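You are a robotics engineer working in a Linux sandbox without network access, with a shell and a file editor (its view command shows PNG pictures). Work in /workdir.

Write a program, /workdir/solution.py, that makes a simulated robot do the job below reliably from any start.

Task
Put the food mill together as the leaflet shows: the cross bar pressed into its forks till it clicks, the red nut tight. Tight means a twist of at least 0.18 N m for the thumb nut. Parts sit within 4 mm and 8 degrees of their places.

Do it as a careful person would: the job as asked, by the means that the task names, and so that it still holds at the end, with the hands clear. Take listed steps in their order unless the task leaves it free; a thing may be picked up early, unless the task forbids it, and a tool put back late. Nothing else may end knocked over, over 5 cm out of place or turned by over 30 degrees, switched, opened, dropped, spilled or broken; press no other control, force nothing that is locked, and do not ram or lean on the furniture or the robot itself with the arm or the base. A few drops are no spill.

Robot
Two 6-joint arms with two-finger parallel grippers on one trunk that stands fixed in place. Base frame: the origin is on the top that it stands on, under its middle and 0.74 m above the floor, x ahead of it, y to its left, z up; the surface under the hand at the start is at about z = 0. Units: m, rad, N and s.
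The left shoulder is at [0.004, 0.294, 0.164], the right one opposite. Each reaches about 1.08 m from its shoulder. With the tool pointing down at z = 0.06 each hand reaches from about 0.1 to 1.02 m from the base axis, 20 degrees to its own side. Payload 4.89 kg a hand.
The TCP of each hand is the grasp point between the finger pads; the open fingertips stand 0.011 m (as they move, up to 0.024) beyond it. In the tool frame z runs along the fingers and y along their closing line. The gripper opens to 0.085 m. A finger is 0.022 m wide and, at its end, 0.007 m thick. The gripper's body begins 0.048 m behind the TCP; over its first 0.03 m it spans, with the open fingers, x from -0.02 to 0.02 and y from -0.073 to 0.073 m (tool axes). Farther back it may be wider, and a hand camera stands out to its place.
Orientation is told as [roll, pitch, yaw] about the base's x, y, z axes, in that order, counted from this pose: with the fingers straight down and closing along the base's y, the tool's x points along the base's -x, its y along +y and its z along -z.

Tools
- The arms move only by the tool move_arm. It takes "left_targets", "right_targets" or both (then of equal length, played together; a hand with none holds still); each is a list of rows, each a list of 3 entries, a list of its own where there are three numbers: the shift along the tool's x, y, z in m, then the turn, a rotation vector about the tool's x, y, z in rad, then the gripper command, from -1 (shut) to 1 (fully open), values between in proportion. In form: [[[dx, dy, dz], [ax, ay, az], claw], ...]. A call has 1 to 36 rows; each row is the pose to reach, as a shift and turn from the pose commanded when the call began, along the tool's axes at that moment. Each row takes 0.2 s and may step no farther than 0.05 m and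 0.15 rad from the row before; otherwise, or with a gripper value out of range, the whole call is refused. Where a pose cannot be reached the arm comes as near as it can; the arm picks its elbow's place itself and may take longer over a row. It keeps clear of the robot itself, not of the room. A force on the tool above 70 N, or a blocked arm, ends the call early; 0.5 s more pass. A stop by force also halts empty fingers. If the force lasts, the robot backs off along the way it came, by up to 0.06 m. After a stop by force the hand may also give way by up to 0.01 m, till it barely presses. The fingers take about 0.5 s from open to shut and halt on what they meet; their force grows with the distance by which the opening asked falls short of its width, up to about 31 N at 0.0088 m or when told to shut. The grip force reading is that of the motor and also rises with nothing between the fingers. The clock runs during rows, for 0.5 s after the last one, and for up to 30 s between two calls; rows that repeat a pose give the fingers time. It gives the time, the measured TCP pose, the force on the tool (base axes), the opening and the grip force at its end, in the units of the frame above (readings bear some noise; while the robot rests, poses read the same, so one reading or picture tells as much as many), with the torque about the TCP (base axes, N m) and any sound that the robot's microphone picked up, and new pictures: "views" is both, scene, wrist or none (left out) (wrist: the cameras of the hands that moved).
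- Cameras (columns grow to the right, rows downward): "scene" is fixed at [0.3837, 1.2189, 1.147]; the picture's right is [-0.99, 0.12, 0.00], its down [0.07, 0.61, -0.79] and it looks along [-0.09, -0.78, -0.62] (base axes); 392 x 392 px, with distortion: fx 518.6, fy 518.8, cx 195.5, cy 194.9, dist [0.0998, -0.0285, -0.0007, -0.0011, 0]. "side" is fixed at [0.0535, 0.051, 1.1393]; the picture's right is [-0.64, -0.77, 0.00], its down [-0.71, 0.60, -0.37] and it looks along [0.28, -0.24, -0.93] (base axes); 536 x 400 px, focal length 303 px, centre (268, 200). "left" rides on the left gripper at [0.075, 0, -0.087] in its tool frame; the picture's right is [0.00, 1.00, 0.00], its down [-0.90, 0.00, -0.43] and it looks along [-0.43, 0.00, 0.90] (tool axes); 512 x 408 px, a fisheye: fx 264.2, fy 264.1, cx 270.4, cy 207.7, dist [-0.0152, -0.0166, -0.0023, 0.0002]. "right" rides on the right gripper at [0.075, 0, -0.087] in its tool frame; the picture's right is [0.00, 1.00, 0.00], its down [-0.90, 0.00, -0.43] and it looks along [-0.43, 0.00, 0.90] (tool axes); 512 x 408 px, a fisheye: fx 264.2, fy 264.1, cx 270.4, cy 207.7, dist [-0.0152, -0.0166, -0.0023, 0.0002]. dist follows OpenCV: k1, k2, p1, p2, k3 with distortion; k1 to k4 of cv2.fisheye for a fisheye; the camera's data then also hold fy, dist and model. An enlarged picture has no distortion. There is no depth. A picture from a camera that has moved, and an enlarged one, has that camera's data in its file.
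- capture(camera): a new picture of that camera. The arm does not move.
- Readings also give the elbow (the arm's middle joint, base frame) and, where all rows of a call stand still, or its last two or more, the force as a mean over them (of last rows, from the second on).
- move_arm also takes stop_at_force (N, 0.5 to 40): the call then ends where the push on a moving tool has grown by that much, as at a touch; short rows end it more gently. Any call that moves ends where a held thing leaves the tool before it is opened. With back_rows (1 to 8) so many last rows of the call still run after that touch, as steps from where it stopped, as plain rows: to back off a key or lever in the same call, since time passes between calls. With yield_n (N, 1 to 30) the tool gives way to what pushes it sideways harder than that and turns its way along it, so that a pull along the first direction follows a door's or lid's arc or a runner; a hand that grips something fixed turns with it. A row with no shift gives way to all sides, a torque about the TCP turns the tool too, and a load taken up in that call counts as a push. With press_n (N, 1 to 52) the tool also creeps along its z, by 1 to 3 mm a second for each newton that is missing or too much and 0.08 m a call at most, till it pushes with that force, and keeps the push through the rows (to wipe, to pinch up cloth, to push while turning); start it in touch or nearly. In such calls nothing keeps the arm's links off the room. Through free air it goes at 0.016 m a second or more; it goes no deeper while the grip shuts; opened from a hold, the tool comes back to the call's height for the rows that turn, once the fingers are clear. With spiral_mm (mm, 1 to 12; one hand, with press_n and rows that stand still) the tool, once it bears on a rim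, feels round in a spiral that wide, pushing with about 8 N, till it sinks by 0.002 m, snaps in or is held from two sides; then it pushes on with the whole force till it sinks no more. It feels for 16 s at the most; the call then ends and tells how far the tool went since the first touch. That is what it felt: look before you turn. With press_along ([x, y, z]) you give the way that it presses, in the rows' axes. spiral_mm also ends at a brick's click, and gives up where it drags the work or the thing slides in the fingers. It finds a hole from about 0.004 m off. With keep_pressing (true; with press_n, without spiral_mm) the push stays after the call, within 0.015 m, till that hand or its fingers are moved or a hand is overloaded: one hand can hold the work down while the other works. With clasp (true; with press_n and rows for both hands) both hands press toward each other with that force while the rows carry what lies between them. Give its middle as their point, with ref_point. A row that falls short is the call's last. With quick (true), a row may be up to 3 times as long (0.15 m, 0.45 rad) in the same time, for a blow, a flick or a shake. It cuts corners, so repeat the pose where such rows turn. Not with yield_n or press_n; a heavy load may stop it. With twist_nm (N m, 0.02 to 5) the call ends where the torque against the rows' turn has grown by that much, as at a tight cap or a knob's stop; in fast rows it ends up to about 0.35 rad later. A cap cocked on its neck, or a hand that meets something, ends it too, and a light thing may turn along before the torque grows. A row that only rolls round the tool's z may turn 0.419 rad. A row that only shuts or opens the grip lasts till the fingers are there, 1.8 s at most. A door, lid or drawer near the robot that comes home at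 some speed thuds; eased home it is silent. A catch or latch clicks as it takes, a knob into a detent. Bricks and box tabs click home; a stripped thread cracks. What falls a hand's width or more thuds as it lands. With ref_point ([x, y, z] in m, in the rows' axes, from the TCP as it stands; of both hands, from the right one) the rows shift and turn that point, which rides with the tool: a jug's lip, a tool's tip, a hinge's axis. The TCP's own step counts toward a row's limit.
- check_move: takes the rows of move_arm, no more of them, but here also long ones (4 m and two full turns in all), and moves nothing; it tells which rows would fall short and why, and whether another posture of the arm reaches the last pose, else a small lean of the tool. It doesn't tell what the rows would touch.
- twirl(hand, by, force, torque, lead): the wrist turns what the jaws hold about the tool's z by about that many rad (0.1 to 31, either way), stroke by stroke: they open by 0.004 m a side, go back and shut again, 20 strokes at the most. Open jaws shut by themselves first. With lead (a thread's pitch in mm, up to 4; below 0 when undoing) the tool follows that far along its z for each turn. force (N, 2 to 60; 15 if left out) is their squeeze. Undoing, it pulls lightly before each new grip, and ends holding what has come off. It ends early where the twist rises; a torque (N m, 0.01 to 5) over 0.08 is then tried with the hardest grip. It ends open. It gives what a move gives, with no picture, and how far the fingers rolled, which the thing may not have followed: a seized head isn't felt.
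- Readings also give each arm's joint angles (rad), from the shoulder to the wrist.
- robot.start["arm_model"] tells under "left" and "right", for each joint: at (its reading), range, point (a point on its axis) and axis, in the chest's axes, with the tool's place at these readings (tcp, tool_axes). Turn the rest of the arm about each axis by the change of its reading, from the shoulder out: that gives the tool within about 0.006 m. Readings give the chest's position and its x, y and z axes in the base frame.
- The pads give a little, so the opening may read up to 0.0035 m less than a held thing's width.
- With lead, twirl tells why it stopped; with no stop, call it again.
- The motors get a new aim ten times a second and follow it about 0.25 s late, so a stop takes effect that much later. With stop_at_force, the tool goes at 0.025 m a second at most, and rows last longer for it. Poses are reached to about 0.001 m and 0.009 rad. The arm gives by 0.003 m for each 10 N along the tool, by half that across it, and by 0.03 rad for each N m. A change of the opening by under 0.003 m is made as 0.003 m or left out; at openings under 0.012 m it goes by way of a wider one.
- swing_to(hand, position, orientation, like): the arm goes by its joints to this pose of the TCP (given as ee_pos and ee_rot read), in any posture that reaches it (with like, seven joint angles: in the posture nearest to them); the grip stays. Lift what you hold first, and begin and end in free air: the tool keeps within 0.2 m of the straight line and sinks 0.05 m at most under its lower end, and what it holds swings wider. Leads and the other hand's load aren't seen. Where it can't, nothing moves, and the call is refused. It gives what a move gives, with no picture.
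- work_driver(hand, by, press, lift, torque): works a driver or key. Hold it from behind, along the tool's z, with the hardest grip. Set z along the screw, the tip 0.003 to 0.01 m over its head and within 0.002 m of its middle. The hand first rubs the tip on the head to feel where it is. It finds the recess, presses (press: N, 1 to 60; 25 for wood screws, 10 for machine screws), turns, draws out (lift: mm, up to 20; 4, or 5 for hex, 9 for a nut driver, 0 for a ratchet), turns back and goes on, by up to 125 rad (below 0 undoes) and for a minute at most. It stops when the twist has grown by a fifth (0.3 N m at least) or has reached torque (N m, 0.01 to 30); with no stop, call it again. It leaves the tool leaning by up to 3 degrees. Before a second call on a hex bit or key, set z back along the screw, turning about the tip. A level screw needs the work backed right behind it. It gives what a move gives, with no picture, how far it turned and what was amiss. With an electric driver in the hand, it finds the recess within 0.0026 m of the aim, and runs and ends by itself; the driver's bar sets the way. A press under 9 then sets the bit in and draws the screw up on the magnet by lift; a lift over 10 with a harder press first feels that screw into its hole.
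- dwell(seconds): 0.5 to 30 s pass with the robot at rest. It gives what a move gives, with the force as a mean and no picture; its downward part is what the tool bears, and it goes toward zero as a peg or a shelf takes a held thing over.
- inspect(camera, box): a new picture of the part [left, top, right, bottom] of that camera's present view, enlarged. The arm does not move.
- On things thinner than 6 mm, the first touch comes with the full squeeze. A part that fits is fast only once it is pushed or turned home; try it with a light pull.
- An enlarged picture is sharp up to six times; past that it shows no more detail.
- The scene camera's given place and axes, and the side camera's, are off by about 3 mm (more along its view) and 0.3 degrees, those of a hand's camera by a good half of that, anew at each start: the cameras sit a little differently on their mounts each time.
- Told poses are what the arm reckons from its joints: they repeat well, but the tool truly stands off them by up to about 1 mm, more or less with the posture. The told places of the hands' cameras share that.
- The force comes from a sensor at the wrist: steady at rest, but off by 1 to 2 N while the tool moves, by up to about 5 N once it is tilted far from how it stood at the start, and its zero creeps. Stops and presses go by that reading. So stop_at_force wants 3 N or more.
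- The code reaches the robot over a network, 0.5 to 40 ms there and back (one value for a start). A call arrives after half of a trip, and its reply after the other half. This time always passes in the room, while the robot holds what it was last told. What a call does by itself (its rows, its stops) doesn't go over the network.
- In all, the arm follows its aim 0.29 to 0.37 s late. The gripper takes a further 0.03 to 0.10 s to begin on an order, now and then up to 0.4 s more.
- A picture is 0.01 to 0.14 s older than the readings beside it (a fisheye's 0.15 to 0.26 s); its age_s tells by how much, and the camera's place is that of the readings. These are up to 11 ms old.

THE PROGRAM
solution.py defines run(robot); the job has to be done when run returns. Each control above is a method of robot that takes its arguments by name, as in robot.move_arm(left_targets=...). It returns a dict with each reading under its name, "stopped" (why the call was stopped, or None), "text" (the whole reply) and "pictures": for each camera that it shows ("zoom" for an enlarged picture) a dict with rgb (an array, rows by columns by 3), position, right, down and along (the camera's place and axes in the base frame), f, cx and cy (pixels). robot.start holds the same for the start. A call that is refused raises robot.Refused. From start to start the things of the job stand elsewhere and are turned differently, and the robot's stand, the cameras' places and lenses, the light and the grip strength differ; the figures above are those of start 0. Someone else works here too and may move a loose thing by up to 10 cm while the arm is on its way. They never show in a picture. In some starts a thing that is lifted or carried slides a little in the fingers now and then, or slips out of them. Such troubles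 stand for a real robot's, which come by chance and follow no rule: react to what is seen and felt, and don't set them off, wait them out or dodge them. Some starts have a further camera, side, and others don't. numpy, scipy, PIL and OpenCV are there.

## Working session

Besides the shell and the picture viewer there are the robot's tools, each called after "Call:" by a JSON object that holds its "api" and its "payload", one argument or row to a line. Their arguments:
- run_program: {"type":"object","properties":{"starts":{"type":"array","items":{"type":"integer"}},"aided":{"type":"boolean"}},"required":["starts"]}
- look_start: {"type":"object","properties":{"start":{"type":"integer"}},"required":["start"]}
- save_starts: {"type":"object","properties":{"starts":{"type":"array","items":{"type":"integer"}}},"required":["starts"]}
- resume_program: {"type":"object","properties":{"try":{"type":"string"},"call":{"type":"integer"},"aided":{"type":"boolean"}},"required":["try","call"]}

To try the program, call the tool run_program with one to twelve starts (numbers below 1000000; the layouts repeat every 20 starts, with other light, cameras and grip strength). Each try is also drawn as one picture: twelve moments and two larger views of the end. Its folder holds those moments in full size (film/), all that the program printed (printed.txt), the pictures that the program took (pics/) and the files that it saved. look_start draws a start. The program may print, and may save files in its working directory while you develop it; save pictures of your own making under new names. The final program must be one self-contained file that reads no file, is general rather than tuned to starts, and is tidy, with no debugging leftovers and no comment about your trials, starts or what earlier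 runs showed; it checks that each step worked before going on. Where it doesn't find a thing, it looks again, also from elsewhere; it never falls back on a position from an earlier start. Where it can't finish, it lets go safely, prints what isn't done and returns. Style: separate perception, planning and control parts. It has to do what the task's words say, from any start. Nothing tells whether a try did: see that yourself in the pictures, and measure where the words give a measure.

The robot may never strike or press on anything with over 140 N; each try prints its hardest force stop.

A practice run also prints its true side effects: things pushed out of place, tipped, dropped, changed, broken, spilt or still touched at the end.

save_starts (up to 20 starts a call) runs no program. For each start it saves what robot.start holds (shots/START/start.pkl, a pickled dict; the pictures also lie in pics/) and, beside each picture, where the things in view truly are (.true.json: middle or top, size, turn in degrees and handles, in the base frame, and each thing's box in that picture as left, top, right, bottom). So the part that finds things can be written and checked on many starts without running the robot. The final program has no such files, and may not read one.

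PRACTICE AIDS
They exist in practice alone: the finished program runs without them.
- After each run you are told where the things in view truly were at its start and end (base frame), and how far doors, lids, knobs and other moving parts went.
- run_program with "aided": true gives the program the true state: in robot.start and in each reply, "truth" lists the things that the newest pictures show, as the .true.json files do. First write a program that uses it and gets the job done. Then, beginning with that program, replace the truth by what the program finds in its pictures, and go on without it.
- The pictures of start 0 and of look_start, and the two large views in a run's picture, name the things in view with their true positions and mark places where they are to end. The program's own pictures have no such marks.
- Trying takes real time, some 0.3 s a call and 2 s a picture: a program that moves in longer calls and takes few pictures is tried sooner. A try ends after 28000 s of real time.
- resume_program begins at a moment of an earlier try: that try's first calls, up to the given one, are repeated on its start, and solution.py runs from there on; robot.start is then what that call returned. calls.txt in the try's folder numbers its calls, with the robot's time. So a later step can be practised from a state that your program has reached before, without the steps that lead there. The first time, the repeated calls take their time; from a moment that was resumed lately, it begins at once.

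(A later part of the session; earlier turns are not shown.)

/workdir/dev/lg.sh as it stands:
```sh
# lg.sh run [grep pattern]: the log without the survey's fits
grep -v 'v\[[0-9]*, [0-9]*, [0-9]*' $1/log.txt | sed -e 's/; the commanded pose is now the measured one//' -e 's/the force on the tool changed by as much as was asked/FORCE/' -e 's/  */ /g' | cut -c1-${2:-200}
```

View /workdir/pics/m.png

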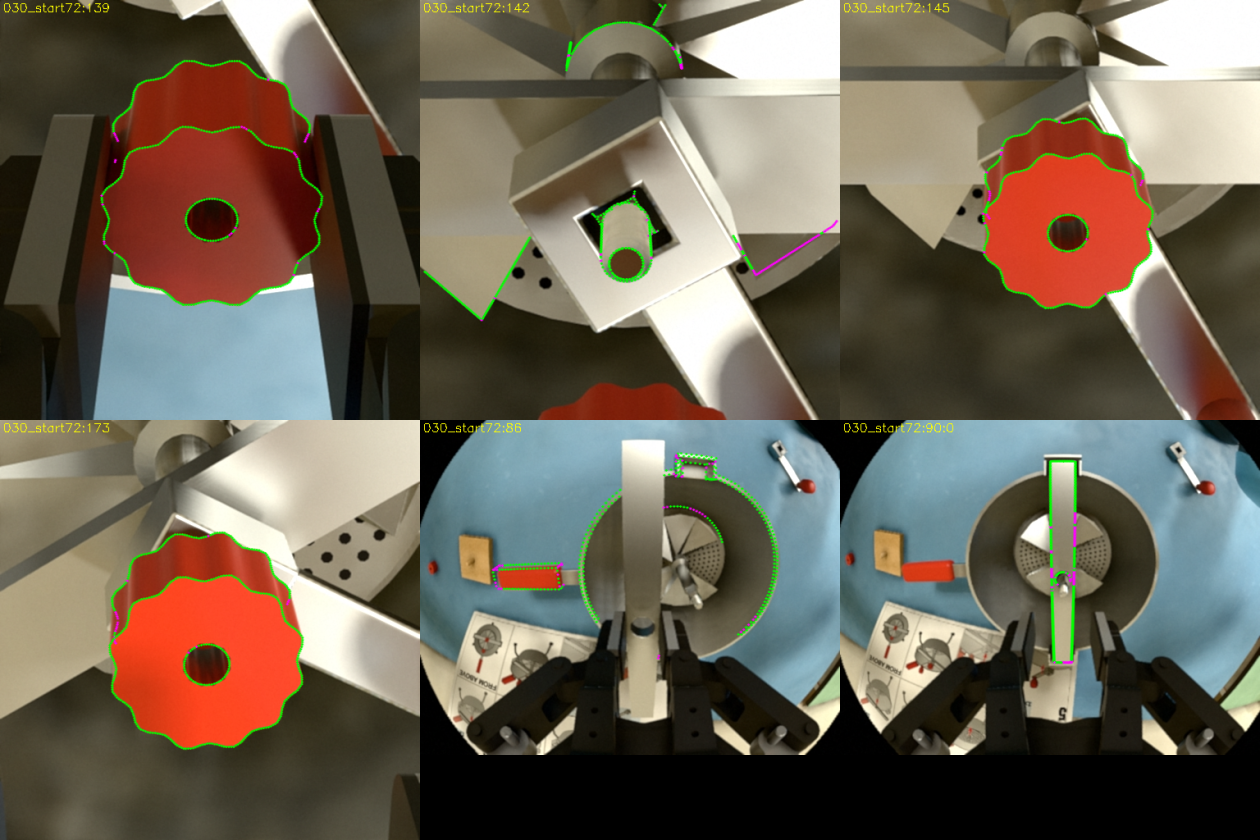

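```bash
cd /workdir; sh dev/lg.sh runs/030_start63 190 | awk '/> mount bar/{f=1} /> mount crank/{f=0} f' | grep -v "move . n22 .*[0-9] $\|n3 p=.*[0-9] $\| leaflet \| stand \|open=85\| nut v\| crank v" | cut -c1-165 | head -210
```

```text
> mount bar
 plan bar left fit rest [ 0. -0.1] tilt 12 grip [-33.3 0. 28.1] 0.9s
c80 t192 move r n15 p=[ 488.3 -285.7 350.9] F=[ 0.3 -0.1 0.5] open=26.4 
> grasp bar left
c82 t196 move l n11 p=[446.1 311.1 105.6] F=[-0.4 -0.3 0.7] open=33.6 
 fit83 bar v[29, 30] sup 0.99 p=[396.5 316.4 -0.2] r=[ -0. 0. 175.6] | d p=[-0.7 -1.3 -0.2] r=[ 0. 0. -0.1]
c86 t201 move l n8 {'stop_at_force': 5} p=[437.6 314.1 62.3] F=[ 0.6 -0.8 0.4] open=33.6 
 fit84 bar v[31, 32] sup 0.99 p=[396.2 316.3 -0.7] r=[ -0. 0. 175.6] | d p=[ 0.3 0.1 -0.7] r=[0. 0. 0.]
c90 t206 move l n9 {'stop_at_force': 5} p=[428.7 313.3 28.3] F=[ 0.2 -0.1 0.2] open=33.6 
c92 t208 move l n3 p=[429.1 313.9 53.3] F=[ 0. -0.9 -0.8] open=0.0 stopped in row 3 (left hand): the held thing left the tool
## Trying again: something slipped out of the left hand.
> recover bar
> free_hands
> survey bowl bar
 state4 after c107
> mount bar
 plan bar right fit rest [-0.8 -0.1] tilt 12 grip [-33.3 0. 28.1] 1.2s
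> grasp bar right
c111 t266 move r n19 p=[446.1 311.6 105.4] F=[ 0.5 -0.2 0.3] open=33.9 
 fit95 bar v[39, 40] sup 0.99 p=[396.8 316.7 -0.8] r=[ 0. 0. 175.5] | d p=[-0.5 -1.4 -0.8] r=[ 0. -0. 0.]
c115 t271 move r n8 {'stop_at_force': 5} p=[437.5 313.4 62.4] F=[ 0.3 -0.9 0.5] open=33.9 
 fit96 bar v[41, 42] sup 0.99 p=[396.9 316.9 -0.7] r=[ -0. 0. 175.6] | d p=[-0.1 -0.2 -0.7] r=[-0. 0. 0.]
c119 t276 move r n9 {'stop_at_force': 5} p=[429.5 314.1 28.4] F=[ 0.9 -0.7 0.5] open=33.9 
> insert
> aim
c122 t281 move r n19 p=[438. 284.9 197.5] F=[-0.2 -1.1 0.4] open=0.0 heard: thud | stopped in row 6 (right hand): the held thing left the tool
## Trying again: something slipped out of the right hand.
> recover bar
> free_hands
> survey bowl bar
c124 t287 move r n5 p=[ 487.8 -285.7 350.5] F=[0.3 0.2 0.7] open=0.0 
 state5 after c138
> mount bar
 plan bar right fit rest [-0.8 -0.1] tilt 0 grip [-30. 0. 26.4] 0.5s
> grasp bar right
c142 t343 move r n17 p=[440.5 306.1 106.4] F=[ 0.2 -0.3 0.5] open=33.9 
 fit107 bar v[49, 50] sup 0.99 p=[412.9 310.9 -0.7] r=[ -0. 0. 171.5] | d p=[-2. -1.3 -0.7] r=[0. 0. 0.1]
c146 t348 move r n9 {'stop_at_force': 5} p=[442.5 306.3 61.7] F=[ 0.6 -1. 1. ] open=33.9 
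 fit108 bar v[51, 52] sup 0.99 p=[412.6 310.7 -0.7] r=[ 0. 0. 171.5] | d p=[ 0.3 0.2 -0.7] r=[ 0. -0. -0.]
c150 t353 move r n8 {'stop_at_force': 5} p=[442.2 306.6 26.1] F=[ 0.2 -0.5 0.9] open=33.9 
> insert
> aim
c153 t359 move r n19 p=[397.6 260.3 202.6] F=[ 0.6 -0.4 0.3] open=0.0 stopped in row 9 (right hand): the held thing left the tool
## Trying again: something slipped out of the right hand.
> recover bar
> free_hands
> survey bowl bar
c155 t367 move r n11 p=[ 488.3 -286.1 350.7] F=[0.5 0.1 0.3] open=0.0 
 state6 after c169
> mount bar
 plan bar left fit rest [ 0. -0.1] tilt 0 grip [30. 0. 26.4] 0.3s
> grasp bar left
c172 t414 move l n10 p=[427.4 294.2 105.4] F=[ 0.3 -0.3 0.1] open=34.5 
 fit119 bar v[59, 60] sup 0.50 p=[395.8 293.9 0.2] r=[-0. 0. 2.9] | d p=[-1.2 2. 0.2] r=[-0. 0. 0.]
 fit120 bar v[59, 60] sup 0.55 p=[396.6 293.5 5.9] r=[-0.1 -2.5 2.7] | d p=[-0.4 1.6 7.1] r=[-0.2 -2.5 -0.1]
 fit121 bar v[59] sup 0.61 p=[404.6 294. 0.2] r=[ 0. -0. 2.9] | d p=[ 2.3 -2.9 0.2] r=[ 0. -0. 0.9]
 fit122 bar v[59] sup 0.62 p=[403.5 294.1 0.4] r=[ 0.7 -0.8 2.8] | d p=[ 1.2 -2.8 0.4] r=[ 0.7 -0.8 0.8]
 fit123 bar v[59] sup 0.51 p=[431.6 295.4 -0.1] r=[0. 0. 2.9] | d p=[-0.7 -4.2 -0.1] r=[ 0. 0. -1.1]
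 fit124 bar v[59] sup 0.59 p=[428.6 295.9 -4.9] r=[ 1.6 12.4 3.4] | d p=[-3.7 -3.5 -4.9] r=[ 2.1 12.3 -0.6]
 fit125 bar v[59] sup 0.59 p=[356.9 291.6 -0. ] r=[0. 0. 2.9] | d p=[-0.5 -4.5 -0. ] r=[ 0. 0. -5.1]
 fit126 bar v[59] sup 0.75 p=[357. 290.9 14.1] r=[ 1.1 -6.2 2.5] | d p=[-0.6 -5.2 14.1] r=[ 0.7 -6.3 -5.5]
 fit127 bar v[59] sup 0.95 p=[402.6 292.8 10.4] r=[-90. -2.2 2.2] | d p=[-1. -1.7 0.4] r=[-0. 0. 2.8]
 fit128 bar v[59] sup 0.96 p=[373.7 291.4 10.3] r=[-90. -2.1 2.1] | d p=[ 0.1 -3.1 0.3] r=[-0. -0. 2.7]
 fit129 bar v[59] sup 0.81 p=[433.7 294.3 10.3] r=[-90. -2.2 2.2] | d p=[ 0.1 -3.2 0.3] r=[-0. 0. 2.8]
 fit130 bar v[59, 60] sup 0.98 p=[402.2 293.4 11.9] r=[-89.9 -2.2 2.2] | d p=[-0.3 0.6 1.9] r=[0.1 0. 0.1]
## Trying again: the bar needs another grip.
 state7 after c174
> mount bar
 plan bar left hand over rest [ 0. -0.1] tilt 0 grip [ 56.9 -18.2 5. ] 0.4s
> grasp bar left
c176 t421 move l n5 p=[443.1 299.5 108.1] F=[-0.1 -1.1 0.4] open=23.7 
 fit131 bar v[61, 62] sup 0.97 p=[400.7 293.4 11.8] r=[-90. -2.2 2.2] | d p=[-1.5 -0. 1.8] r=[-0. -0. 0.]
c180 t426 move l n8 {'stop_at_force': 5} p=[450.8 300.6 64.6] F=[ 0.1 -0.5 0.6] open=23.7 
 fit132 bar v[63, 64] sup 0.97 p=[400.9 293.5 11.5] r=[-90. -2.2 2.2] | d p=[0.2 0.1 1.5] r=[-0. 0. -0.1]
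c184 t430 move l n9 {'stop_at_force': 5} p=[457.7 301.2 29.4] F=[ 0.2 -1. 0.1] open=23.7 
> hand_over
c188 t446 move l n9 p=[287.5 294.5 168.8] F=[ 0.1 0.6 -0.8] open=9.9 
 fit133 bar v[65, 66] sup 0.91 p=[317.9 243.4 162.7] r=[-16.2 -22.7 134.4] | d p=[-0.1 0.1 -0. ] r=[ 0. 0.1 -0. ]
 fit134 bar v[65, 66] sup 0.94 p=[319.7 241.7 162.9] r=[-16.6 -23. 135.2] | d p=[2.4 0.1 0.4] r=[ 0.3 1. -0.1]
> grasp bar right
c193 t455 move r n5 p=[326.9 180. 267.3] F=[0.5 0. 1.3] open=34.5 
 fit135 bar v[67, 68] sup 0.00 p=[317.4 242.9 -0. ] r=[ 0. -0. 135.2] | d p=[ 0. 0.7 -0. ] r=[-0. -0. -1.3]
 fit136 bar v[67, 68] sup 0.93 p=[319.4 241.7 161.5] r=[-17.1 -24. 134.1] | d p=[-2.2 0.6 -1.2] r=[-1.1 0.3 -0.1]
 fit137 bowl v[67] sup 0.84 p=[327.5 42.5 -0.4] r=[ 0. 0. -12.5] | d p=[ 1.4 1.5 -0.4] r=[ 0. 0. -0.5]
c197 t460 move r n9 {'stop_at_force': 5} p=[341.4 186.5 223.8] F=[0.3 0.5 1.4] open=34.5 
 fit138 bar v[69, 70] sup 0.02 p=[321.3 243.3 0.1] r=[ -0. 0. 139.7] | d p=[-0.3 -2.4 0.1] r=[0. 0. 3.3]
 fit139 bar v[69, 70] sup 0.94 p=[320.3 241.4 161.2] r=[-16. -23. 134.4] | d p=[-0.8 -0.1 -0.6] r=[ 1. -0.5 0. ]
c201 t466 move r n9 {'stop_at_force': 5} p=[354.6 194.1 191.2] F=[0.5 0.5 1.2] open=34.5 
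c204 t470 move l n5 p=[348.1 337.2 198.6] F=[0. 0.2 0. ] open=24.0 
c206 t477 move l n4 p=[487.9 286.3 350.5] F=[-0.1 -0.4 -0.2] open=24.0 
> set_down
c208 t488 move r n8 p=[ 530. -351.7 60.9] F=[ 0.5 -0.8 0. ] open=20.1 
 fit142 bar v[71, 72] sup 0.95 p=[ 499.8 -299.7 34.8] r=[ 0. -0.4 120. ] | d p=[-0.2 0.3 -0.1] r=[-0. -0.3 -0. ]
 fit143 bar v[71, 72] sup 0.96 p=[ 499.9 -299.8 34.7] r=[ -1.3 0.4 120. ] | d p=[-0.2 0.3 -1.2] r=[-0. 0.9 0. ]
c212 t492 move r n11 {'stop_at_force': 4} p=[ 530.7 -351.9 25.5] F=[ 0. -0.1 1.8] open=20.1 
c214 t496 move r n5 p=[ 529.9 -351.9 105. ] F=[ 0.1 -0.5 -0.1] open=33.9 
 state8 after c214
> mount bar
 plan bar right fit rest [ 0. -0.1] tilt 0 grip [ 0. 0. 26.4] 0.1s
> grasp bar right
c215 t498 move r n6 p=[ 501.1 -299.8 105.4] F=[ 0.6 -0.8 0.7] open=33.9 
 fit144 bar v[73, 74] sup 0.99 p=[ 500.2 -300.2 -0.6] r=[ 0. -0. 120.] | d p=[-0.2 0.3 -0.6] r=[ 0. -0. -0.]
c219 t503 move r n9 {'stop_at_force': 5} p=[ 500.4 -300.7 61.3] F=[ 0.5 -0.5 1.1] open=33.9 
 fit145 bar v[75, 76] sup 0.99 p=[ 500.1 -300.2 -0.8] r=[ 0.1 -0. 120. ] | d p=[ 0.1 0. -0.8] r=[ 0. -0.1 0. ]
c223 t508 move r n9 {'stop_at_force': 5} p=[ 499.7 -299.9 26.7] F=[ 0.9 -0.6 0.8] open=33.9 
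> insert
> aim
c227 t518 move r n5 p=[333.9 80.5 205.7] F=[ 0.7 -0.1 -0.1] open=20.1 
 fit146 bar v[77, 78] sup 0.92 p=[334.2 79.9 178.3] r=[ 0.1 -0. 168. ] | d p=[0.5 0.5 0.3] r=[-0. 0.2 -0. ]
 fit147 bar v[77, 78] sup 0.92 p=[334. 80. 177.8] r=[ -0. 0.1 168. ] | d p=[0.2 0.5 0.8] r=[-0. 0.2 -0. ]
 fit148 bowl v[77] sup 0.83 p=[326.7 42. -0.9] r=[ -0. 0.1 -12.4] | d p=[ 0.7 0.8 -0.1] r=[-0. 0. -0.5]
 fit149 paddle v[77, 79] sup 0.72 p=[327. 42. 47.1] r=[-0. 0.1 16.7] | d p=[ 1.4 -0.6 -0.1] r=[-0.1 0.1 -0.3]
c231 t520 move r n4 p=[326.9 42.5 191.7] F=[ 0.7 -0.4 -0.3] open=20.1 
c232 t526 move r n27 {'stop_at_force': 4} p=[326.8 42.5 144.7] F=[ 0.2 -0.7 0.2] open=20.1 
c234 t530 move r n5 p=[326.7 42.6 224.3] F=[ 0.2 -0.1 0.8] open=34.5 
> sits bar right
 fit150 bowl v[80] sup 0.86 p=[326.8 42.3 -1.1] r=[ -0. 0.1 -12.4] | d p=[ 0. 0.3 -0.2] r=[-0. -0. 0.]
 fit151 bar v[80, 81] sup 0.84 p=[326.9 41.7 117.8] r=[ 0.7 -0.1 167.9] | d p=[-0.2 0.3 -0.2] r=[-0. -0.5 0.4]
 fit152 bar v[80, 81] sup 0.86 p=[327. 41.7 115.1] r=[ -0.1 0.1 168. ] | d p=[-0.4 0.3 -2.9] r=[0.1 0. 0.4]
## Done: fit the bar.
> click_bar
c238 t536 move r n17 p=[326.7 41.6 211.9] F=[ 0.1 -0.4 0.8] open=29.7 
> sits bar right
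 fit153 bowl v[82] sup 0.81 p=[326.9 42.2 -1.1] r=[ -0. 0.1 -12.1] | d p=[ 0.1 -0.1 -0. ] r=[-0. -0. 0.3]
 fit154 bar v[82, 83] sup 0.84 p=[326.4 41.2 117.8] r=[ 0.7 -0.2 168.2] | d p=[ 0.5 0.4 -0.1] r=[-0.1 -0. 0. ]
 fit155 bar v[82, 83] sup 0.88 p=[326.9 42.5 114.5] r=[ 0.6 -0.7 168.1] | d p=[ 0.2 -0.9 -3.3] r=[-0.4 0. -0.1]
c241 t539 move r n4 p=[326. 41.6 176.1] F=[ 0.5 -0.3 0.3] open=29.7 
c242 t542 move r n9 {'stop_at_force': 5} p=[326.6 40.8 150.2] F=[-0.4 -0.8 1.4] open=29.7 stopped in row 9 (right hand): FORCE; the commanded pose now lies on the ro
c243 t545 move r n12 {'press_n': 20} p=[327.3 40.5 150. ] F=[-2.8 -5.2 19.8] open=30.9 
c244 t549 move r n12 {'press_n': 35} p=[327.6 40.5 150.2] F=[-4.3 -7.4 36.5] open=27.6 
c245 t552 move r n12 {'press_n': 50} p=[328.3 40.6 150. ] F=[ -5.2 -10.3 50.9] open=28.8 
c246 t553 move r n5 p=[327.2 40.6 203.4] F=[ 0.7 -0.7 0.1] open=30.0 stopped in row 3 (right hand): the held thing left the tool
c247 t555 move r n4 p=[328.4 40.3 230.3] F=[ 0.4 -0.9 -0.2] open=30.0 
> sits bar right
 fit156 bowl v[84] sup 0.83 p=[327.1 42.3 -1.1] r=[ -0. 0.1 -12. ] | d p=[ 0.2 0.2 -0. ] r=[-0. -0. 0.1]
 fit157 bar v[84, 85] sup 0.84 p=[326.2 41.6 117.7] r=[ 0.9 -0.3 168.3] | d p=[ 0.4 -0.2 -0.1] r=[-0. -0.2 -0. ]
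 fit158 bar v[84, 85] sup 0.87 p=[326.8 42.7 114.6] r=[ 0. -0.4 168. ] | d p=[ 0.1 -1.3 -3.2] r=[-0.2 0.4 -0.3]
## Trying again: the bar isn't down in its forks.
> recover bar
> free_hands
> survey bowl bar
c250 t560 move r n15 p=[ 487. -286.2 351.4] F=[0.2 0.4 0. ] open=30.0 
> click_bar
c268 t602 move l n19 p=[325.5 40.4 210.8] F=[ 0.3 0.2 -0.3] open=29.7 
> sits bar left
 fit164 bowl v[92] sup 0.85 p=[326.3 42. -1. ] r=[ 0. 0.1 -12. ] | d p=[ 0.1 0.7 -0.2] r=[ 0. 0. -0.1]
 fit165 bar v[92, 93] sup 0.81 p=[326. 43. 117.8] r=[ 1.3 1.2 167.7] | d p=[-0.3 -1.7 -0.1] r=[ 1. -0.2 -0.6]
 fit166 bar v[92, 93] sup 0.91 p=[325.9 41.5 113.8] r=[ 0.6 1.3 167.9] | d p=[-0.5 -0.3 -4. ] r=[ 1. 0.3 -0.4]
c272 t607 move l n9 {'stop_at_force': 5} p=[326.3 41.6 149.4] F=[0.1 0. 1. ] open=29.7 stopped in row 9 (left hand): FORCE; the commanded pose now lies on the row's 
c273 t610 move l n12 {'press_n': 20} p=[327.2 41.3 149.2] F=[-1. 4. 21.1] open=30.9 
c274 t613 move l n12 {'press_n': 35} p=[328. 41. 149.] F=[-2.3 2.9 35. ] open=28.8 
c275 t617 move l n12 {'press_n': 50} p=[328.3 41.2 148.1] F=[-4.3 4.5 50.3] open=34.5 
c276 t618 move l n5 p=[326.8 41.7 193.6] F=[ 0.3 0.2 -0.9] open=29.7 stopped in row 3 (left hand): the held thing left the tool
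c277 t620 move l n4 p=[328.3 41.5 227.8] F=[ 0.6 -0.3 -0.1] open=29.7 
> sits bar left
 fit167 bowl v[94] sup 0.83 p=[326.5 42.2 -1.1] r=[ 0. 0.1 -12.3] | d p=[ 0.2 0.2 -0.1] r=[ 0. 0. -0.2]
 fit168 bar v[94, 95] sup 0.88 p=[326.2 41.7 113.6] r=[ 0.7 0.9 167.8] | d p=[-0.1 -0. -0. ] r=[-0.2 -0.1 0.2]
 fit169 bar v[94, 95] sup 0.88 p=[326.2 41.6 113.4] r=[ 1. 0.8 167.7] | d p=[-0.1 0.1 -0.3] r=[-0.2 -0.3 0.1]
> holds_fast bar
 plan bar right fit rest [ 0. -0.1] tilt 0 grip [30. 0. 26.4] 0.5s
c280 t626 move l n19 p=[489.1 285.5 350.8] F=[ 0.2 -1. -0.3] open=29.7 
> grasp bar right
c283 t635 move r n9 p=[297.8 49.1 221.1] F=[ 0.8 -0.5 0.3] open=33.9 
 fit170 bar v[96, 97] sup 0.00 p=[326.2 41.7 0. ] r=[ 0. 0. 167.8] | d p=[0. 0. 0.] r=[0. 0. 0.]
 fit171 bar v[96, 97] sup 0.88 p=[326.5 41.7 115.2] r=[ 0.4 0.5 167.9] | d p=[-0.3 -0.1 1.5] r=[-0.3 0.2 0.1]
 fit172 bowl v[96] sup 0.87 p=[327.1 42.3 -0.7] r=[ 0. -0. -12.4] | d p=[ 0.5 0.2 -0.7] r=[ 0. -0. -0.1]
c287 t641 move r n8 {'stop_at_force': 5} p=[298.1 48.6 176.1] F=[ 0.3 -0.8 0.7] open=33.9 
 fit174 bar v[98, 99] sup 0.00 p=[326.5 41.7 0. ] r=[ 0. 0. 167.9] | d p=[0. 0. 0.] r=[0. 0. 0.]
 fit175 bar v[98, 99] sup 0.88 p=[326.7 41.5 115.1] r=[ -0.1 0.3 168. ] | d p=[-0.2 0.1 -0. ] r=[-0.2 0.3 0.1]
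 fit176 bowl v[98] sup 0.85 p=[326.9 42. -0.9] r=[ 0. -0. -12.3] | d p=[ 0.4 -0.1 -0.9] r=[ 0. -0. -0.]
c291 t646 move r n9 {'stop_at_force': 5} p=[296.8 47.1 141.8] F=[ 0.3 -0.8 0.2] open=33.9 
c293 t649 dwel r n0 {'seconds': 0.5} p=[296.8 47.3 142. ] F=[0.3 0.8 1.2] open=20.1 
c295 t651 dwel r n0 {'seconds': 0.5} p=[296.8 47.2 146.3] F=[-0.1 -0.2 -0.7] open=20.1 
c298 t655 move r n5 p=[296.6 47.4 222.3] F=[ 0.2 -0.8 0.2] open=33.9 
## The bar doesn't catch this way up; turning it over.
 state9 after c298
> mount bar
 plan bar right hand over rest [ 0. -0.1] tilt -0 grip [-60. 0. -16.4] 0.5s
> grasp bar right
c300 t664 move r n11 p=[268.3 54.6 221.5] F=[ 0.6 -0.4 0.1] open=33.9 
 fit178 bar v[100, 101] sup 0.00 p=[326.7 41.5 10. ] r=[-179. 18.7 -0. ] | d p=[0. 0. 0.] r=[-0. 0. 0.]
 fit179 bar v[100, 101] sup 0.89 p=[325.9 41.5 125.3] r=[178.7 -18.8 0.3] | d p=[0.7 0.3 0.1] r=[ 0.1 0.2 -0.1]
c304 t669 move r n8 {'stop_at_force': 5} p=[266.8 54.2 176.5] F=[ 1.1 -0.7 0.4] open=33.9 
 fit181 bar v[102, 103] sup 0.00 p=[326. 41.4 10. ] r=[-179. 18.8 0. ] | d p=[-0. 0. 0.] r=[-0. -0. 0.]
 fit182 bar v[102, 103] sup 0.93 p=[326. 41.2 125. ] r=[179. -18.9 0.5] | d p=[-0.2 0.2 -0.3] r=[-0.3 0.1 -0.1]
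c308 t674 move r n8 {'stop_at_force': 5} p=[266.9 53.7 140.8] F=[ 0.4 -0.3 0.5] open=33.9 
c310 t679 move r n5 {'stop_at_force': 4} p=[266.8 53.6 194.5] F=[ 0.8 -0.8 -1.2] open=20.1 
> hand_over
c312 t691 move r n12 p=[ 379.7 -184.4 243.3] F=[ 0.2 -2.6 0.6] open=20.1 
 fit184 bar v[104, 105] sup 0.60 p=[ 402. -130.1 221.9] r=[-63.4 0.7 64.5] | d p=[0.8 1.6 0.1] r=[-0. 4. 0.3]
 fit185 bar v[104, 105] sup 0.66 p=[ 401.8 -127.9 222. ] r=[-63.7 1.6 63.7] | d p=[-0.4 1.2 3.1] r=[-0.3 2.9 0.1]
> grasp bar left
c316 t698 move l n19 p=[380. -12.1 244.3] F=[ 1.7 -0.3 1.1] open=33.6 
 fit186 bar v[106, 107] sup 0.07 p=[ 394. -128.6 9.9] r=[-83.5 -39.8 39.8] | d p=[-0.7 2.4 -0.1] r=[-0. 0. 5.8]
 fit187 bar v[106, 107] sup 0.98 p=[ 402.4 -130.1 217.4] r=[-63.8 2.9 62.9] | d p=[ 2.8 -2.4 -2.8] r=[ 1. -0.3 -2.3]
c320 t703 move l n8 {'stop_at_force': 5} p=[404.3 -44. 216.2] F=[1.2 0.1 1.3] open=33.6 
 fit189 bar v[108, 109] sup 0.00 p=[ 395.1 -129. 9.9] r=[-85.9 -31.5 31.5] | d p=[ 0.1 1.5 -0.1] r=[-0. -0. -2.3]
 fit190 bar v[108, 109] sup 0.92 p=[ 402.5 -130.7 217.4] r=[-63.1 3. 62.9] | d p=[-0.4 -0.3 0.1] r=[ 0.6 -0.1 0.2]
c324 t708 move l n9 {'stop_at_force': 5} p=[420.7 -69.9 199.3] F=[ 1.2 -0.1 1.3] open=33.6 
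c327 t713 move r n5 p=[ 416.7 -244.7 205.7] F=[-0.2 -2.5 1.6] open=33.9 
c329 t720 move r n5 p=[ 488.3 -286.1 351.1] F=[ 0.3 -0.6 -0.1] open=33.9 
> set_down
c331 t733 move l n11 p=[560. 348.5 60.4] F=[-0.5 0.5 -0.5] open=20.1 
 fit192 bar v[110, 111] sup 0.96 p=[500.3 349. 27.8] r=[-0.4 -5.9 -0.2] | d p=[1.2 0.5 0.1] r=[ 0. -5.6 0.2]
 fit193 bar v[110, 111] sup 0.99 p=[500.4 349.1 26.4] r=[-0.4 -5.2 -0.1] | d p=[1. 0.7 2.2] r=[ 0. -5. 0.1]
c335 t737 move l n10 {'stop_at_force': 4} p=[562.5 349.7 26.6] F=[-0.4 -0.7 0.5] open=20.1 stopped in row 10 (left hand): FORCE; the commanded pose now lies on the r
c337 t740 move l n5 p=[570. 349.5 106.3] F=[-0.2 0. -0.2] open=33.9 
 state10 after c337
> mount bar
 plan bar left fit rest [ 0. -0.1] tilt 0 grip [ 0. 0. 26.4] 0.1s
```

```bash
cd /workdir; ls; ls src dev; wc -l src/*; cat src/a_geometry.py src/b1_hand.py src/b2_parts.py
```

```text
__pycache__
dev
pics
runs
shots
solution.py
src
start0
dev:
base.py
build.sh
c1.py
debug.py
dims.py
exp.sh
h1.py
k1.py
k2.py
k3.py
lg.sh
lib.py
mast.py
meas.py
mont.py
mover.py
pm.py
rf.py
sf.py
sub.py
t1.py
t10.py
t11.py
t12.py
t13.py
t14.py
t15.py
t16.py
t17.py
t2.py
t3.py
t4.py
t5.py
t6.py
t7.py
t8.py
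t9.py
topviews.py
x_pull.py

src:
a_geometry.py
b1_hand.py
b2_parts.py
c1_view.py
c2_find.py
c3_scene.py
d1_kinematics.py
d2_room.py
d3_plans.py
e_control.py
f_job.py
  234 src/a_geometry.py
   40 src/b1_hand.py
  126 src/b2_parts.py
  224 src/c1_view.py
  155 src/c2_find.py
  177 src/c3_scene.py
   67 src/d1_kinematics.py
  166 src/d2_room.py
  295 src/d3_plans.py
  109 src/e_control.py
  438 src/f_job.py
 2031 total
"""Put a food mill together with two arms.

The order is the leaflet's: sieve disc, paddle, cross bar, crank, thumb nut.
The file has five parts: geometry, perception, planning, control and the job.
Poses are 4 x 4 matrices in the base frame; units are m, rad and N.
"""
import collections
import functools
import itertools
import re
from dataclasses import dataclass, replace

import cv2
import numpy as np
from scipy.sparse.csgraph import dijkstra
from scipy.spatial import ConvexHull
from scipy.spatial.transform import Rotation

X, Y, Z = np.eye(3)
SIDES = {"left": 1, "right": -1}
rad = np.radians


class Trouble(Exception):
    """A step did not work out."""


class Moved(Trouble):
    """Something is no longer where the plan had it."""


class Stuck(Exception):
    """The job can't be finished."""


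# =============================================================================
# Geometry
# =============================================================================

def pose(position=(0, 0, 0), rotvec=(0, 0, 0)):
    T = np.eye(4)
    T[:3, :3] = cv2.Rodrigues(np.array(rotvec, float))[0]
    T[:3, 3] = position
    return T


def turn(axis, angle):
    return pose(rotvec=axis * angle)


def rise(height):
    return pose(Z * height)


def upright(T, height=0.0):
    """The pose stood level at that height."""
    return pose((T[0, 3], T[1, 3], height), yaw_of(T) * Z)


def distance(A, B):
    return np.linalg.norm(A[:3, 3] - B[:3, 3])


def angle_between(A, B):
    return np.arccos(np.clip(((A[:3, :3] * B[:3, :3]).sum() - 1) / 2, -1, 1))


def inverse(T):
    out = np.eye(4)
    out[:3, :3] = T[:3, :3].T
    out[:3, 3] = -T[:3, :3].T @ T[:3, 3]
    return out


def apply(T, points):
    return np.asarray(points) @ T[:3, :3].T + T[:3, 3]


def rotvec_of(T):
    return Rotation.from_matrix(T[:3, :3]).as_rotvec()


def tool_pose(position, yaw=0.0, tilt=0.0, roll=0.0):
    """Fingers down at zero angles; a tilt swings the camera's side of the hand upward."""
    T = pose(position)
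    T[:3, :3] = Rotation.from_euler("xyz", (roll, tilt, yaw)).as_matrix() * (-1, 1, -1)
    return T


def yaw_of(T):
    return np.arctan2(T[1, 0] - T[0, 1], T[0, 0] + T[1, 1])


def lean_of(T):
    return np.arccos(np.clip(T[2, 2], -1, 1))


def wrap(angle, period=2 * np.pi):
    return (angle + period / 2) % period - period / 2


def unit(vectors):
    return vectors / np.maximum(np.linalg.norm(vectors, axis=-1, keepdims=True), 1e-12)


def between(A, B, step=0.02, angle_step=0.1):
    """Poses on the straight way from A (left out) to B."""
    move, spin = B[:3, 3] - A[:3, 3], rotvec_of(inverse(A) @ B)
    count = int(max(1, np.ceil(np.linalg.norm(move) / step), np.ceil(np.linalg.norm(spin) / angle_step)))
    return [pose(move * s) @ A @ pose(rotvec=spin * s) for s in np.arange(1, count + 1) / count]


def ring(radius, z, count=32, centre=(0, 0), phase=0.0):
    a = phase + np.arange(count) * 2 * np.pi / count
    return np.c_[centre[0] + radius * np.cos(a), centre[1] + radius * np.sin(a), np.full(count, z)]


def corners(xs, ys, zs):
    return np.array(list(itertools.product(xs, ys, zs)), float)


def thinned(points, step):
    """One of the points for each cube of this size."""
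    return points[np.unique((points / step).round(), axis=0, return_index=True)[1]]


def lathe(profile, count=32, centre=(0, 0)):
    """Points of a round body from its (radius, z) profile."""
    return np.vstack([ring(r, z, count, centre) for r, z in profile])


def loop(points):
    """The segments of a closed line."""
    points = np.asarray(points, float)
    return np.stack([points, np.roll(points, -1, 0)], 1)


def sight_gap(eye, points, spot):
    """How near the lines from the eye to the points pass by a spot."""
    rays = points - eye
    share = (rays @ (spot - eye) / np.einsum("ij,ij->i", rays, rays)).clip(0, 1)
    return np.linalg.norm(eye - spot + share[:, None] * rays, axis=1)


def segment_gap(a, b, c, d):
    """The distance between the segments ab and cd; all four broadcast."""
    u, v, w = b - a, d - c, a - c
    uu, uv, vv, uw, vw = ((p * q).sum(-1) for p, q in ((u, u), (u, v), (v, v), (u, w), (v, w)))
    s = ((uv * vw - vv * uw) / (uu * vv - uv ** 2 + 1e-12)).clip(0, 1)
    t = ((uv * s + vw) / (vv + 1e-12)).clip(0, 1)
    s = ((uv * t - uw) / (uu + 1e-12)).clip(0, 1)
    return np.linalg.norm(w + s[..., None] * u - t[..., None] * v, axis=-1)


class Solid:
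    """A convex body, given by its corner points."""

    def __init__(self, points):
        hull = ConvexHull(points)
        self.points = hull.points[hull.vertices]
        box = np.vstack([np.c_[np.eye(3), -self.points.max(0)], np.c_[-np.eye(3), self.points.min(0)]])
        self.planes = np.unique(np.vstack([hull.equations, box]).round(7), axis=0)
        face, k = np.nonzero(hull.neighbors > np.arange(len(hull.neighbors))[:, None])
        normals = hull.equations[np.c_[face, hull.neighbors[face, k]], :3]
        ends = np.c_[hull.simplices[face, (k + 1) % 3], hull.simplices[face, (k + 2) % 3]]
        bend = np.arccos(np.clip((normals[:, 0] * normals[:, 1]).sum(1), -1, 1))
        real = bend > 1e-3
        self.edges, self.normals, self.sharp = hull.points[ends[real]], normals[real], bend[real] > rad(50)

    def outline(self, eye):
        """The edges that show from the eye: the contour and the sharp ones in front."""
        facing = (self.normals * (eye - self.edges[:, :1])).sum(2) > 0
        return self.edges[(facing[:, 0] != facing[:, 1]) | (self.sharp & facing.any(1))]

    def hides(self, eye, points, skin):
        """Which of the points lie behind or inside the body."""
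        start = self.planes[:, :3] @ eye + self.planes[:, 3] + skin
        slope = (points - eye) @ self.planes[:, :3].T
        cross = -start / np.where(np.abs(slope) < 1e-12, 1e-12, slope)
        enter = np.where(slope < 0, cross, 0).max(1).clip(0)
        return enter < np.where(slope >= 0, cross, 1).min(1).clip(None, 1)


class Shape:
    """Solids whose edges show, further drawn edges, and solids that only take up room."""

    def __init__(self, drawn=(), marks=(), plain=()):
        self.drawn = [Solid(p) for p in drawn]
        self.solids = self.drawn + [Solid(p) for p in plain]
        self.marks = list(marks)
        self.points = np.vstack([s.points for s in self.solids])
        self.centre = (self.points.min(0) + self.points.max(0)) / 2
        self.radius = np.linalg.norm(self.points - self.centre, axis=1).max()
        self.planes = np.vstack([s.planes for s in self.solids])
        self.first_planes = np.cumsum([0] + [len(s.planes) for s in self.solids[:-1]])

    def spokes(self, shares):
        """Points at these shares of the way from each solid's corners to its middle."""
        return np.vstack([s.points + share * (s.points.mean(0) - s.points) for share in shares for s in self.solids])

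    def cloud(self):
        """Points about a centimetre apart that stand for the body."""
        return thinned(self.spokes(np.linspace(0, 1, 12)), 0.012)

    def resting(self, down):
        """The pose in which the body lies on the facet of its hull that faces most nearly this way."""
        planes = ConvexHull(self.points).equations
        plane = planes[np.argmax(planes[:, :3] @ down)]
        T = pose(rotvec=Rotation.align_vectors([-Z], [plane[:3]])[0].as_rotvec())
        return pose(-apply(T, self.centre) * (1, 1, 0) - plane[3] * Z) @ T

    def hides(self, eye, points, skin=0.0002):
        hidden = np.zeros(len(points), bool)
        near = np.flatnonzero(sight_gap(eye, points, self.centre) < self.radius - skin)
        if len(near):
            hidden[near] = np.any([s.hides(eye, points[near], skin) for s in self.solids], 0)
        return hidden

    def gap(self, points):
        """A lower bound of each point's distance from the body."""
        return np.maximum.reduceat(points @ self.planes[:, :3].T + self.planes[:, 3], self.first_planes, 1).min(1)

    def edge_points(self, eye, spacing):
        """Evenly spaced points on the edges seen from the eye, and the edges' directions."""
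        edges = np.vstack([s.outline(eye) for s in self.drawn] + self.marks)
        step = edges[:, 1] - edges[:, 0]
        ends = np.cumsum(np.linalg.norm(step, axis=1))
        at = np.arange(spacing / 2, ends[-1], spacing)
        k = np.searchsorted(ends, at)
        along = unit(step[k])
        points = edges[k, 1] - along * (ends[k] - at)[:, None]
        shown = ~self.hides(eye, points)
        return points[shown], along[shown]


# =============================================================================
# Models of the hand and the things
# =============================================================================

FULLY_OPEN = 0.085
CAMERA_PLACE, CAMERA_AXIS = np.array([0.075, 0, -0.088]), np.array([-0.4304, 0, 0.9026])


def tip_reach(opening):
    """How far the fingertips stand beyond the TCP."""
    return np.sqrt(0.057 ** 2 - (opening / 2 - 0.006) ** 2) - 0.033


@functools.lru_cache(None)
def hand_shape(opening_mm):
    """The gripper in the tool frame, as it blocks the hand camera's view."""
    opening = opening_mm / 1000
    inner, tip, knuckle = opening / 2, tip_reach(opening), -0.06 - 0.3 * opening
    pad = corners((-0.0118, 0.0118), (inner - 0.0002, inner + 0.0078), (tip - 0.04, tip + 0.001))
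    back = corners((-0.01, 0.01), (inner + 0.004, inner + 0.014), (tip - 0.04, tip - 0.004))
    links = np.vstack([corners((-0.015, 0.015), (inner + 0.001, inner + 0.02), [tip - 0.036]),
                       corners((-0.021, 0.021), (inner, inner + 0.034), [tip - 0.045]),
                       corners((-0.021, 0.021), [0.004], [-0.07]),
                       corners((-0.021, 0.021), [0.064 + 0.1 * opening], (knuckle + 0.006, knuckle - 0.01))])
    palm = corners((-0.021, 0.021), (-0.03, 0.03), (-0.1, -0.055))
    return Shape(plain=[palm] + [p * (1, s, 1) for p in (pad, back, links) for s in (1, -1)])


def hand_spheres(opening):
    """The gripper in the tool frame as rows of x, y, z and radius."""
    inner, tip, knuckle = opening / 2, tip_reach(opening), -0.064 - 0.22 * opening
    finger = [(x, inner + 0.004, tip - 0.0045, 0.0045) for x in (-0.007, 0, 0.007)]
    finger += [(x, inner + 0.0065, tip - z, 0.007) for x in (-0.005, 0.005) for z in (0.012, 0.021, 0.03)]
    finger += [(0, inner + 0.008, tip - 0.046, 0.015), (0, inner + 0.021, tip - 0.054, 0.016),
               (0, inner / 2 + 0.037, (tip - 0.054 + knuckle) / 2, 0.02), (0, 0.05 + 0.06 * opening, knuckle, 0.021)]
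    body = [(0, 0, -0.075, 0.03), (-0.042, 0, -0.099, 0.028), (0.08, 0, -0.097, 0.023), (0.052, 0, -0.112, 0.012)]
    return np.vstack([body, finger, np.array(finger) * (1, -1, 1, 1)])



# The parts stand on their own z = 0, with their axis (or hole) on z.
KNOB, STAND_HEIGHT = np.array([0, 0.069, 0.028]), 0.014


def bowl_shape():
    """The forks lie on x, the handle points along y."""
    profile = [(0.05, 0.041), (0.05, 0.0437), (0.066, 0.041), (0.0625, 0.044), (0.0947, 0.115), (0.0985, 0.115)]
    rings = [ring(r, z, 24) for r, z in profile]
    shell = [np.vstack([points[[k, k - 1]] for points in rings[layer]])
             for k in range(24) for layer in (slice(0, 4), slice(2, 6))]
    rims = [loop(ring(r, z, 48)) for r, z in ((0.05, 0.044), (0.0622, 0.0445), (0.0947, 0.115), (0.0985, 0.115))]
    cheek = np.vstack([corners((0.091, 0.104), (0.0134, 0.015), [0.128]),
                       corners((0.091, 0.104), (0.0104, 0.015), (0.116, 0.122))])
    end = np.vstack([corners((0.107, 0.109), (-0.015, 0.015), [0.128]),
                     corners((0.104, 0.109), (-0.015, 0.015), (0.116, 0.122))])
    forks = [p * (sx, sy, 1) for p, flips in ((cheek, (1, -1)), (end, (1,))) for sx in (1, -1) for sy in flips]
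    handle = corners((-0.011, 0.011), (0.12, 0.2), (0.101, 0.115))
    neck = corners((-0.008, 0.008), (0.097, 0.12), (0.106, 0.11))
    leg = np.vstack([ring(0.008, 0, 8, (0.11, 0)), ring(0.008, 0.012, 8, (0.11, 0)), ring(0.004, 0.075, 8, (0.082, 0))])
    legs = [apply(turn(Z, rad(a)), leg) for a in (30, 150, 270)]
    beds = [corners((s * 0.091, s * 0.109), (-0.015, 0.015), (0.112, 0.116)) for s in (1, -1)]
    return Shape(forks + [handle], rims, shell + legs + beds + [neck])


def disc_shape():
    pin = lathe([(0.005, 0.003), (0.005, 0.023), (0.003, 0.027)])
    return Shape([pin], [loop(ring(0.061, 0.003, 48))], [lathe([(0.061, 0), (0.061, 0.003)], 24)])


def paddle_shape():
    a = rad(np.arange(0, 121, 20))
    rim = np.c_[0.056 * np.cos(a), 0.056 * np.sin(a), np.linspace(0.003, 0.025, 7)]
    root = rim * (0.17, 0.17, 1)
    line = np.vstack([root[0], rim, root[-1]])
    plates = [np.vstack([rim[k:k + 3], root[k:k + 3]]) for k in (0, 2, 4)]
    plates = [np.vstack([p - 0.0008 * Z, p - 0.003 * Z]) for p in plates]
    hub = lathe([(0.0104, 0), (0.0104, 0.029), (0.006, 0.032)])
    shaft = lathe([(0.0061, 0.03), (0.0061, 0.085)])
    square = np.vstack([corners((-0.004, 0.004), (-0.004, 0.004), (0.085, 0.096)),
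                        corners((-0.0027, 0.0027), (-0.0027, 0.0027), [0.0994])])
    thread = lathe([(0.003, 0.0994), (0.003, 0.1103), (0.002, 0.112)])
    marks = [loop(line)[:-1] * (s, s, 1) for s in (1, -1)] + [loop(ring(0.002, 0.112))]
    return Shape([hub, shaft, square, thread], marks, [p * (s, s, 1) for p in plates for s in (1, -1)])


def bar_shape():
    body = corners((-0.1035, 0.1035), (-0.01, 0.01), (0, 0.01))
    return Shape([body], [loop(ring(0.007, z)) for z in (0, 0.01)])


def crank_shape():
    """The arm points along y."""
    hub = corners((-0.011, 0.011), (-0.011, 0.011), (0, 0.0148))
    arm = corners((-0.0064, 0.0064), (0.011, 0.0785), (0, 0.0043))
    knob = lathe([(0.008, 0.015), (0.0117, 0.022), (0.0117, 0.031), (0.01, 0.038), (0.007, 0.04)], centre=KNOB[:2])
    neck = lathe([(0.006, 0.004), (0.006, 0.015)], 12, KNOB[:2])
    return Shape([knob, hub, arm], [loop(ring(0.0061, z, 4, phase=np.pi / 4)) for z in (0, 0.0148)], [neck])


def nut_shape():
    flutes = np.cos(np.arange(72) * np.pi / 3)[:, None]
    rim = ring(1, 0, 72) * (0.0129 + 0.0006 * flutes)
    marks = [loop(line + z * Z) for line in (rim, ring(0.0031, 0)) for z in (0, 0.016)]
    return Shape([], marks, [lathe([(0.0127, 0), (0.0127, 0.016)], 12)])


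def stand_shape():
    pin = lathe([(0.005, STAND_HEIGHT), (0.005, 0.032)], 8)
    return Shape([corners((-0.04, 0.04), (-0.04, 0.04), (0, STAND_HEIGHT))], [], [pin])


def leaflet_shape():
    return Shape([np.vstack([corners((-0.21, 0.21), (-0.0965, 0.0965), [0]), corners((-0.21, 0.21), [0], [0.265])])])


SHAPES = {"bowl": bowl_shape(), "disc": disc_shape(), "paddle": paddle_shape(), "bar": bar_shape(),
          "crank": crank_shape(), "nut": nut_shape(), "stand": stand_shape(), "leaflet": leaflet_shape()}

# How things lie on the table, the most upright first. A part that has fallen may have another side down.
OTHER_SIDES = {"paddle": [(0.86, -0.3, 0.42)], "bar": [Y, Z], "crank": [X, -X, (0, -0.33, 0.95)],
               "nut": [(0.97, 0.26, 0), Z]}
RESTS = {name: [np.eye(4)] + [shape.resting(down) for down in OTHER_SIDES.get(name, ())]
         for name, shape in SHAPES.items()}


def nearest_rest(name, T):
    """The place on the table, and the rest there, that come nearest to a thing's pose."""
    rest = max(RESTS[name], key=lambda R: R[2, :3] @ T[2, :3])
    return upright(T @ inverse(rest)), rest


@dataclass(frozen=True)
class Pinch:
    """A place on a part where the fingers can take it."""
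    middle: tuple           # in the part's frame
    depth: float            # how far below the middle the pads may reach
    width: float
    yaws: tuple             # of the tool on the part, in degrees
    cost: float = 0.0
    precise: bool = True    # firm enough to fit the part; else only to move it
    roll: float = 0.0       # about the part's x, for a part that lies on its side


@dataclass(frozen=True)
class Part:
    pinches: list
    symmetry: float         # it fits again after this turn, in degrees
    seat: float             # height of its underside when in place
    entry: float            # height of its underside before it meets anything


ALL_ROUND = tuple(range(0, 360, 15))
ALONG_BAR = (0, -0.03, 0.03, -0.06, 0.06, -0.088, 0.088)
PARTS = {
    "disc": Part([Pinch((0, 0, 0.014), 0.008, 0.01, ALL_ROUND)], 15, 0.044, 0.135),
    "paddle": Part([Pinch((0, 0, 0.064), 0.008, 0.012, ALL_ROUND)], 15, 0.047, 0.135),
    "bar": Part([Pinch((x, 0, 0.005), 0.0025, 0.02, (0, 180), 12 * abs(x), abs(x) < 0.04) for x in ALONG_BAR]
                + [Pinch((x, 0, 0.005), 0.0075, 0.01, (0, 180), 12 * abs(x), False, rad(90)) for x in ALONG_BAR],
                180, 0.118, 0.164),
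    "crank": Part([Pinch((0, 0, 0.0075), 0.0045, 0.022, (90, 270)), Pinch((0, 0, 0.011), 0.004, 0.022, (0, 180), 0.3),
                   Pinch((0, KNOB[1], 0.024), 0.008, 0.0234, ALL_ROUND, 0.5, False)], 90, 0.131, 0.164),
    "nut": Part([Pinch((0, 0, 0.008), 0.0045, 0.026, ALL_ROUND[1::2])], 15, 0.151, 0.164),
}
HOSTS = {"paddle": "disc", "bar": "paddle", "crank": "paddle", "nut": "paddle"}
```

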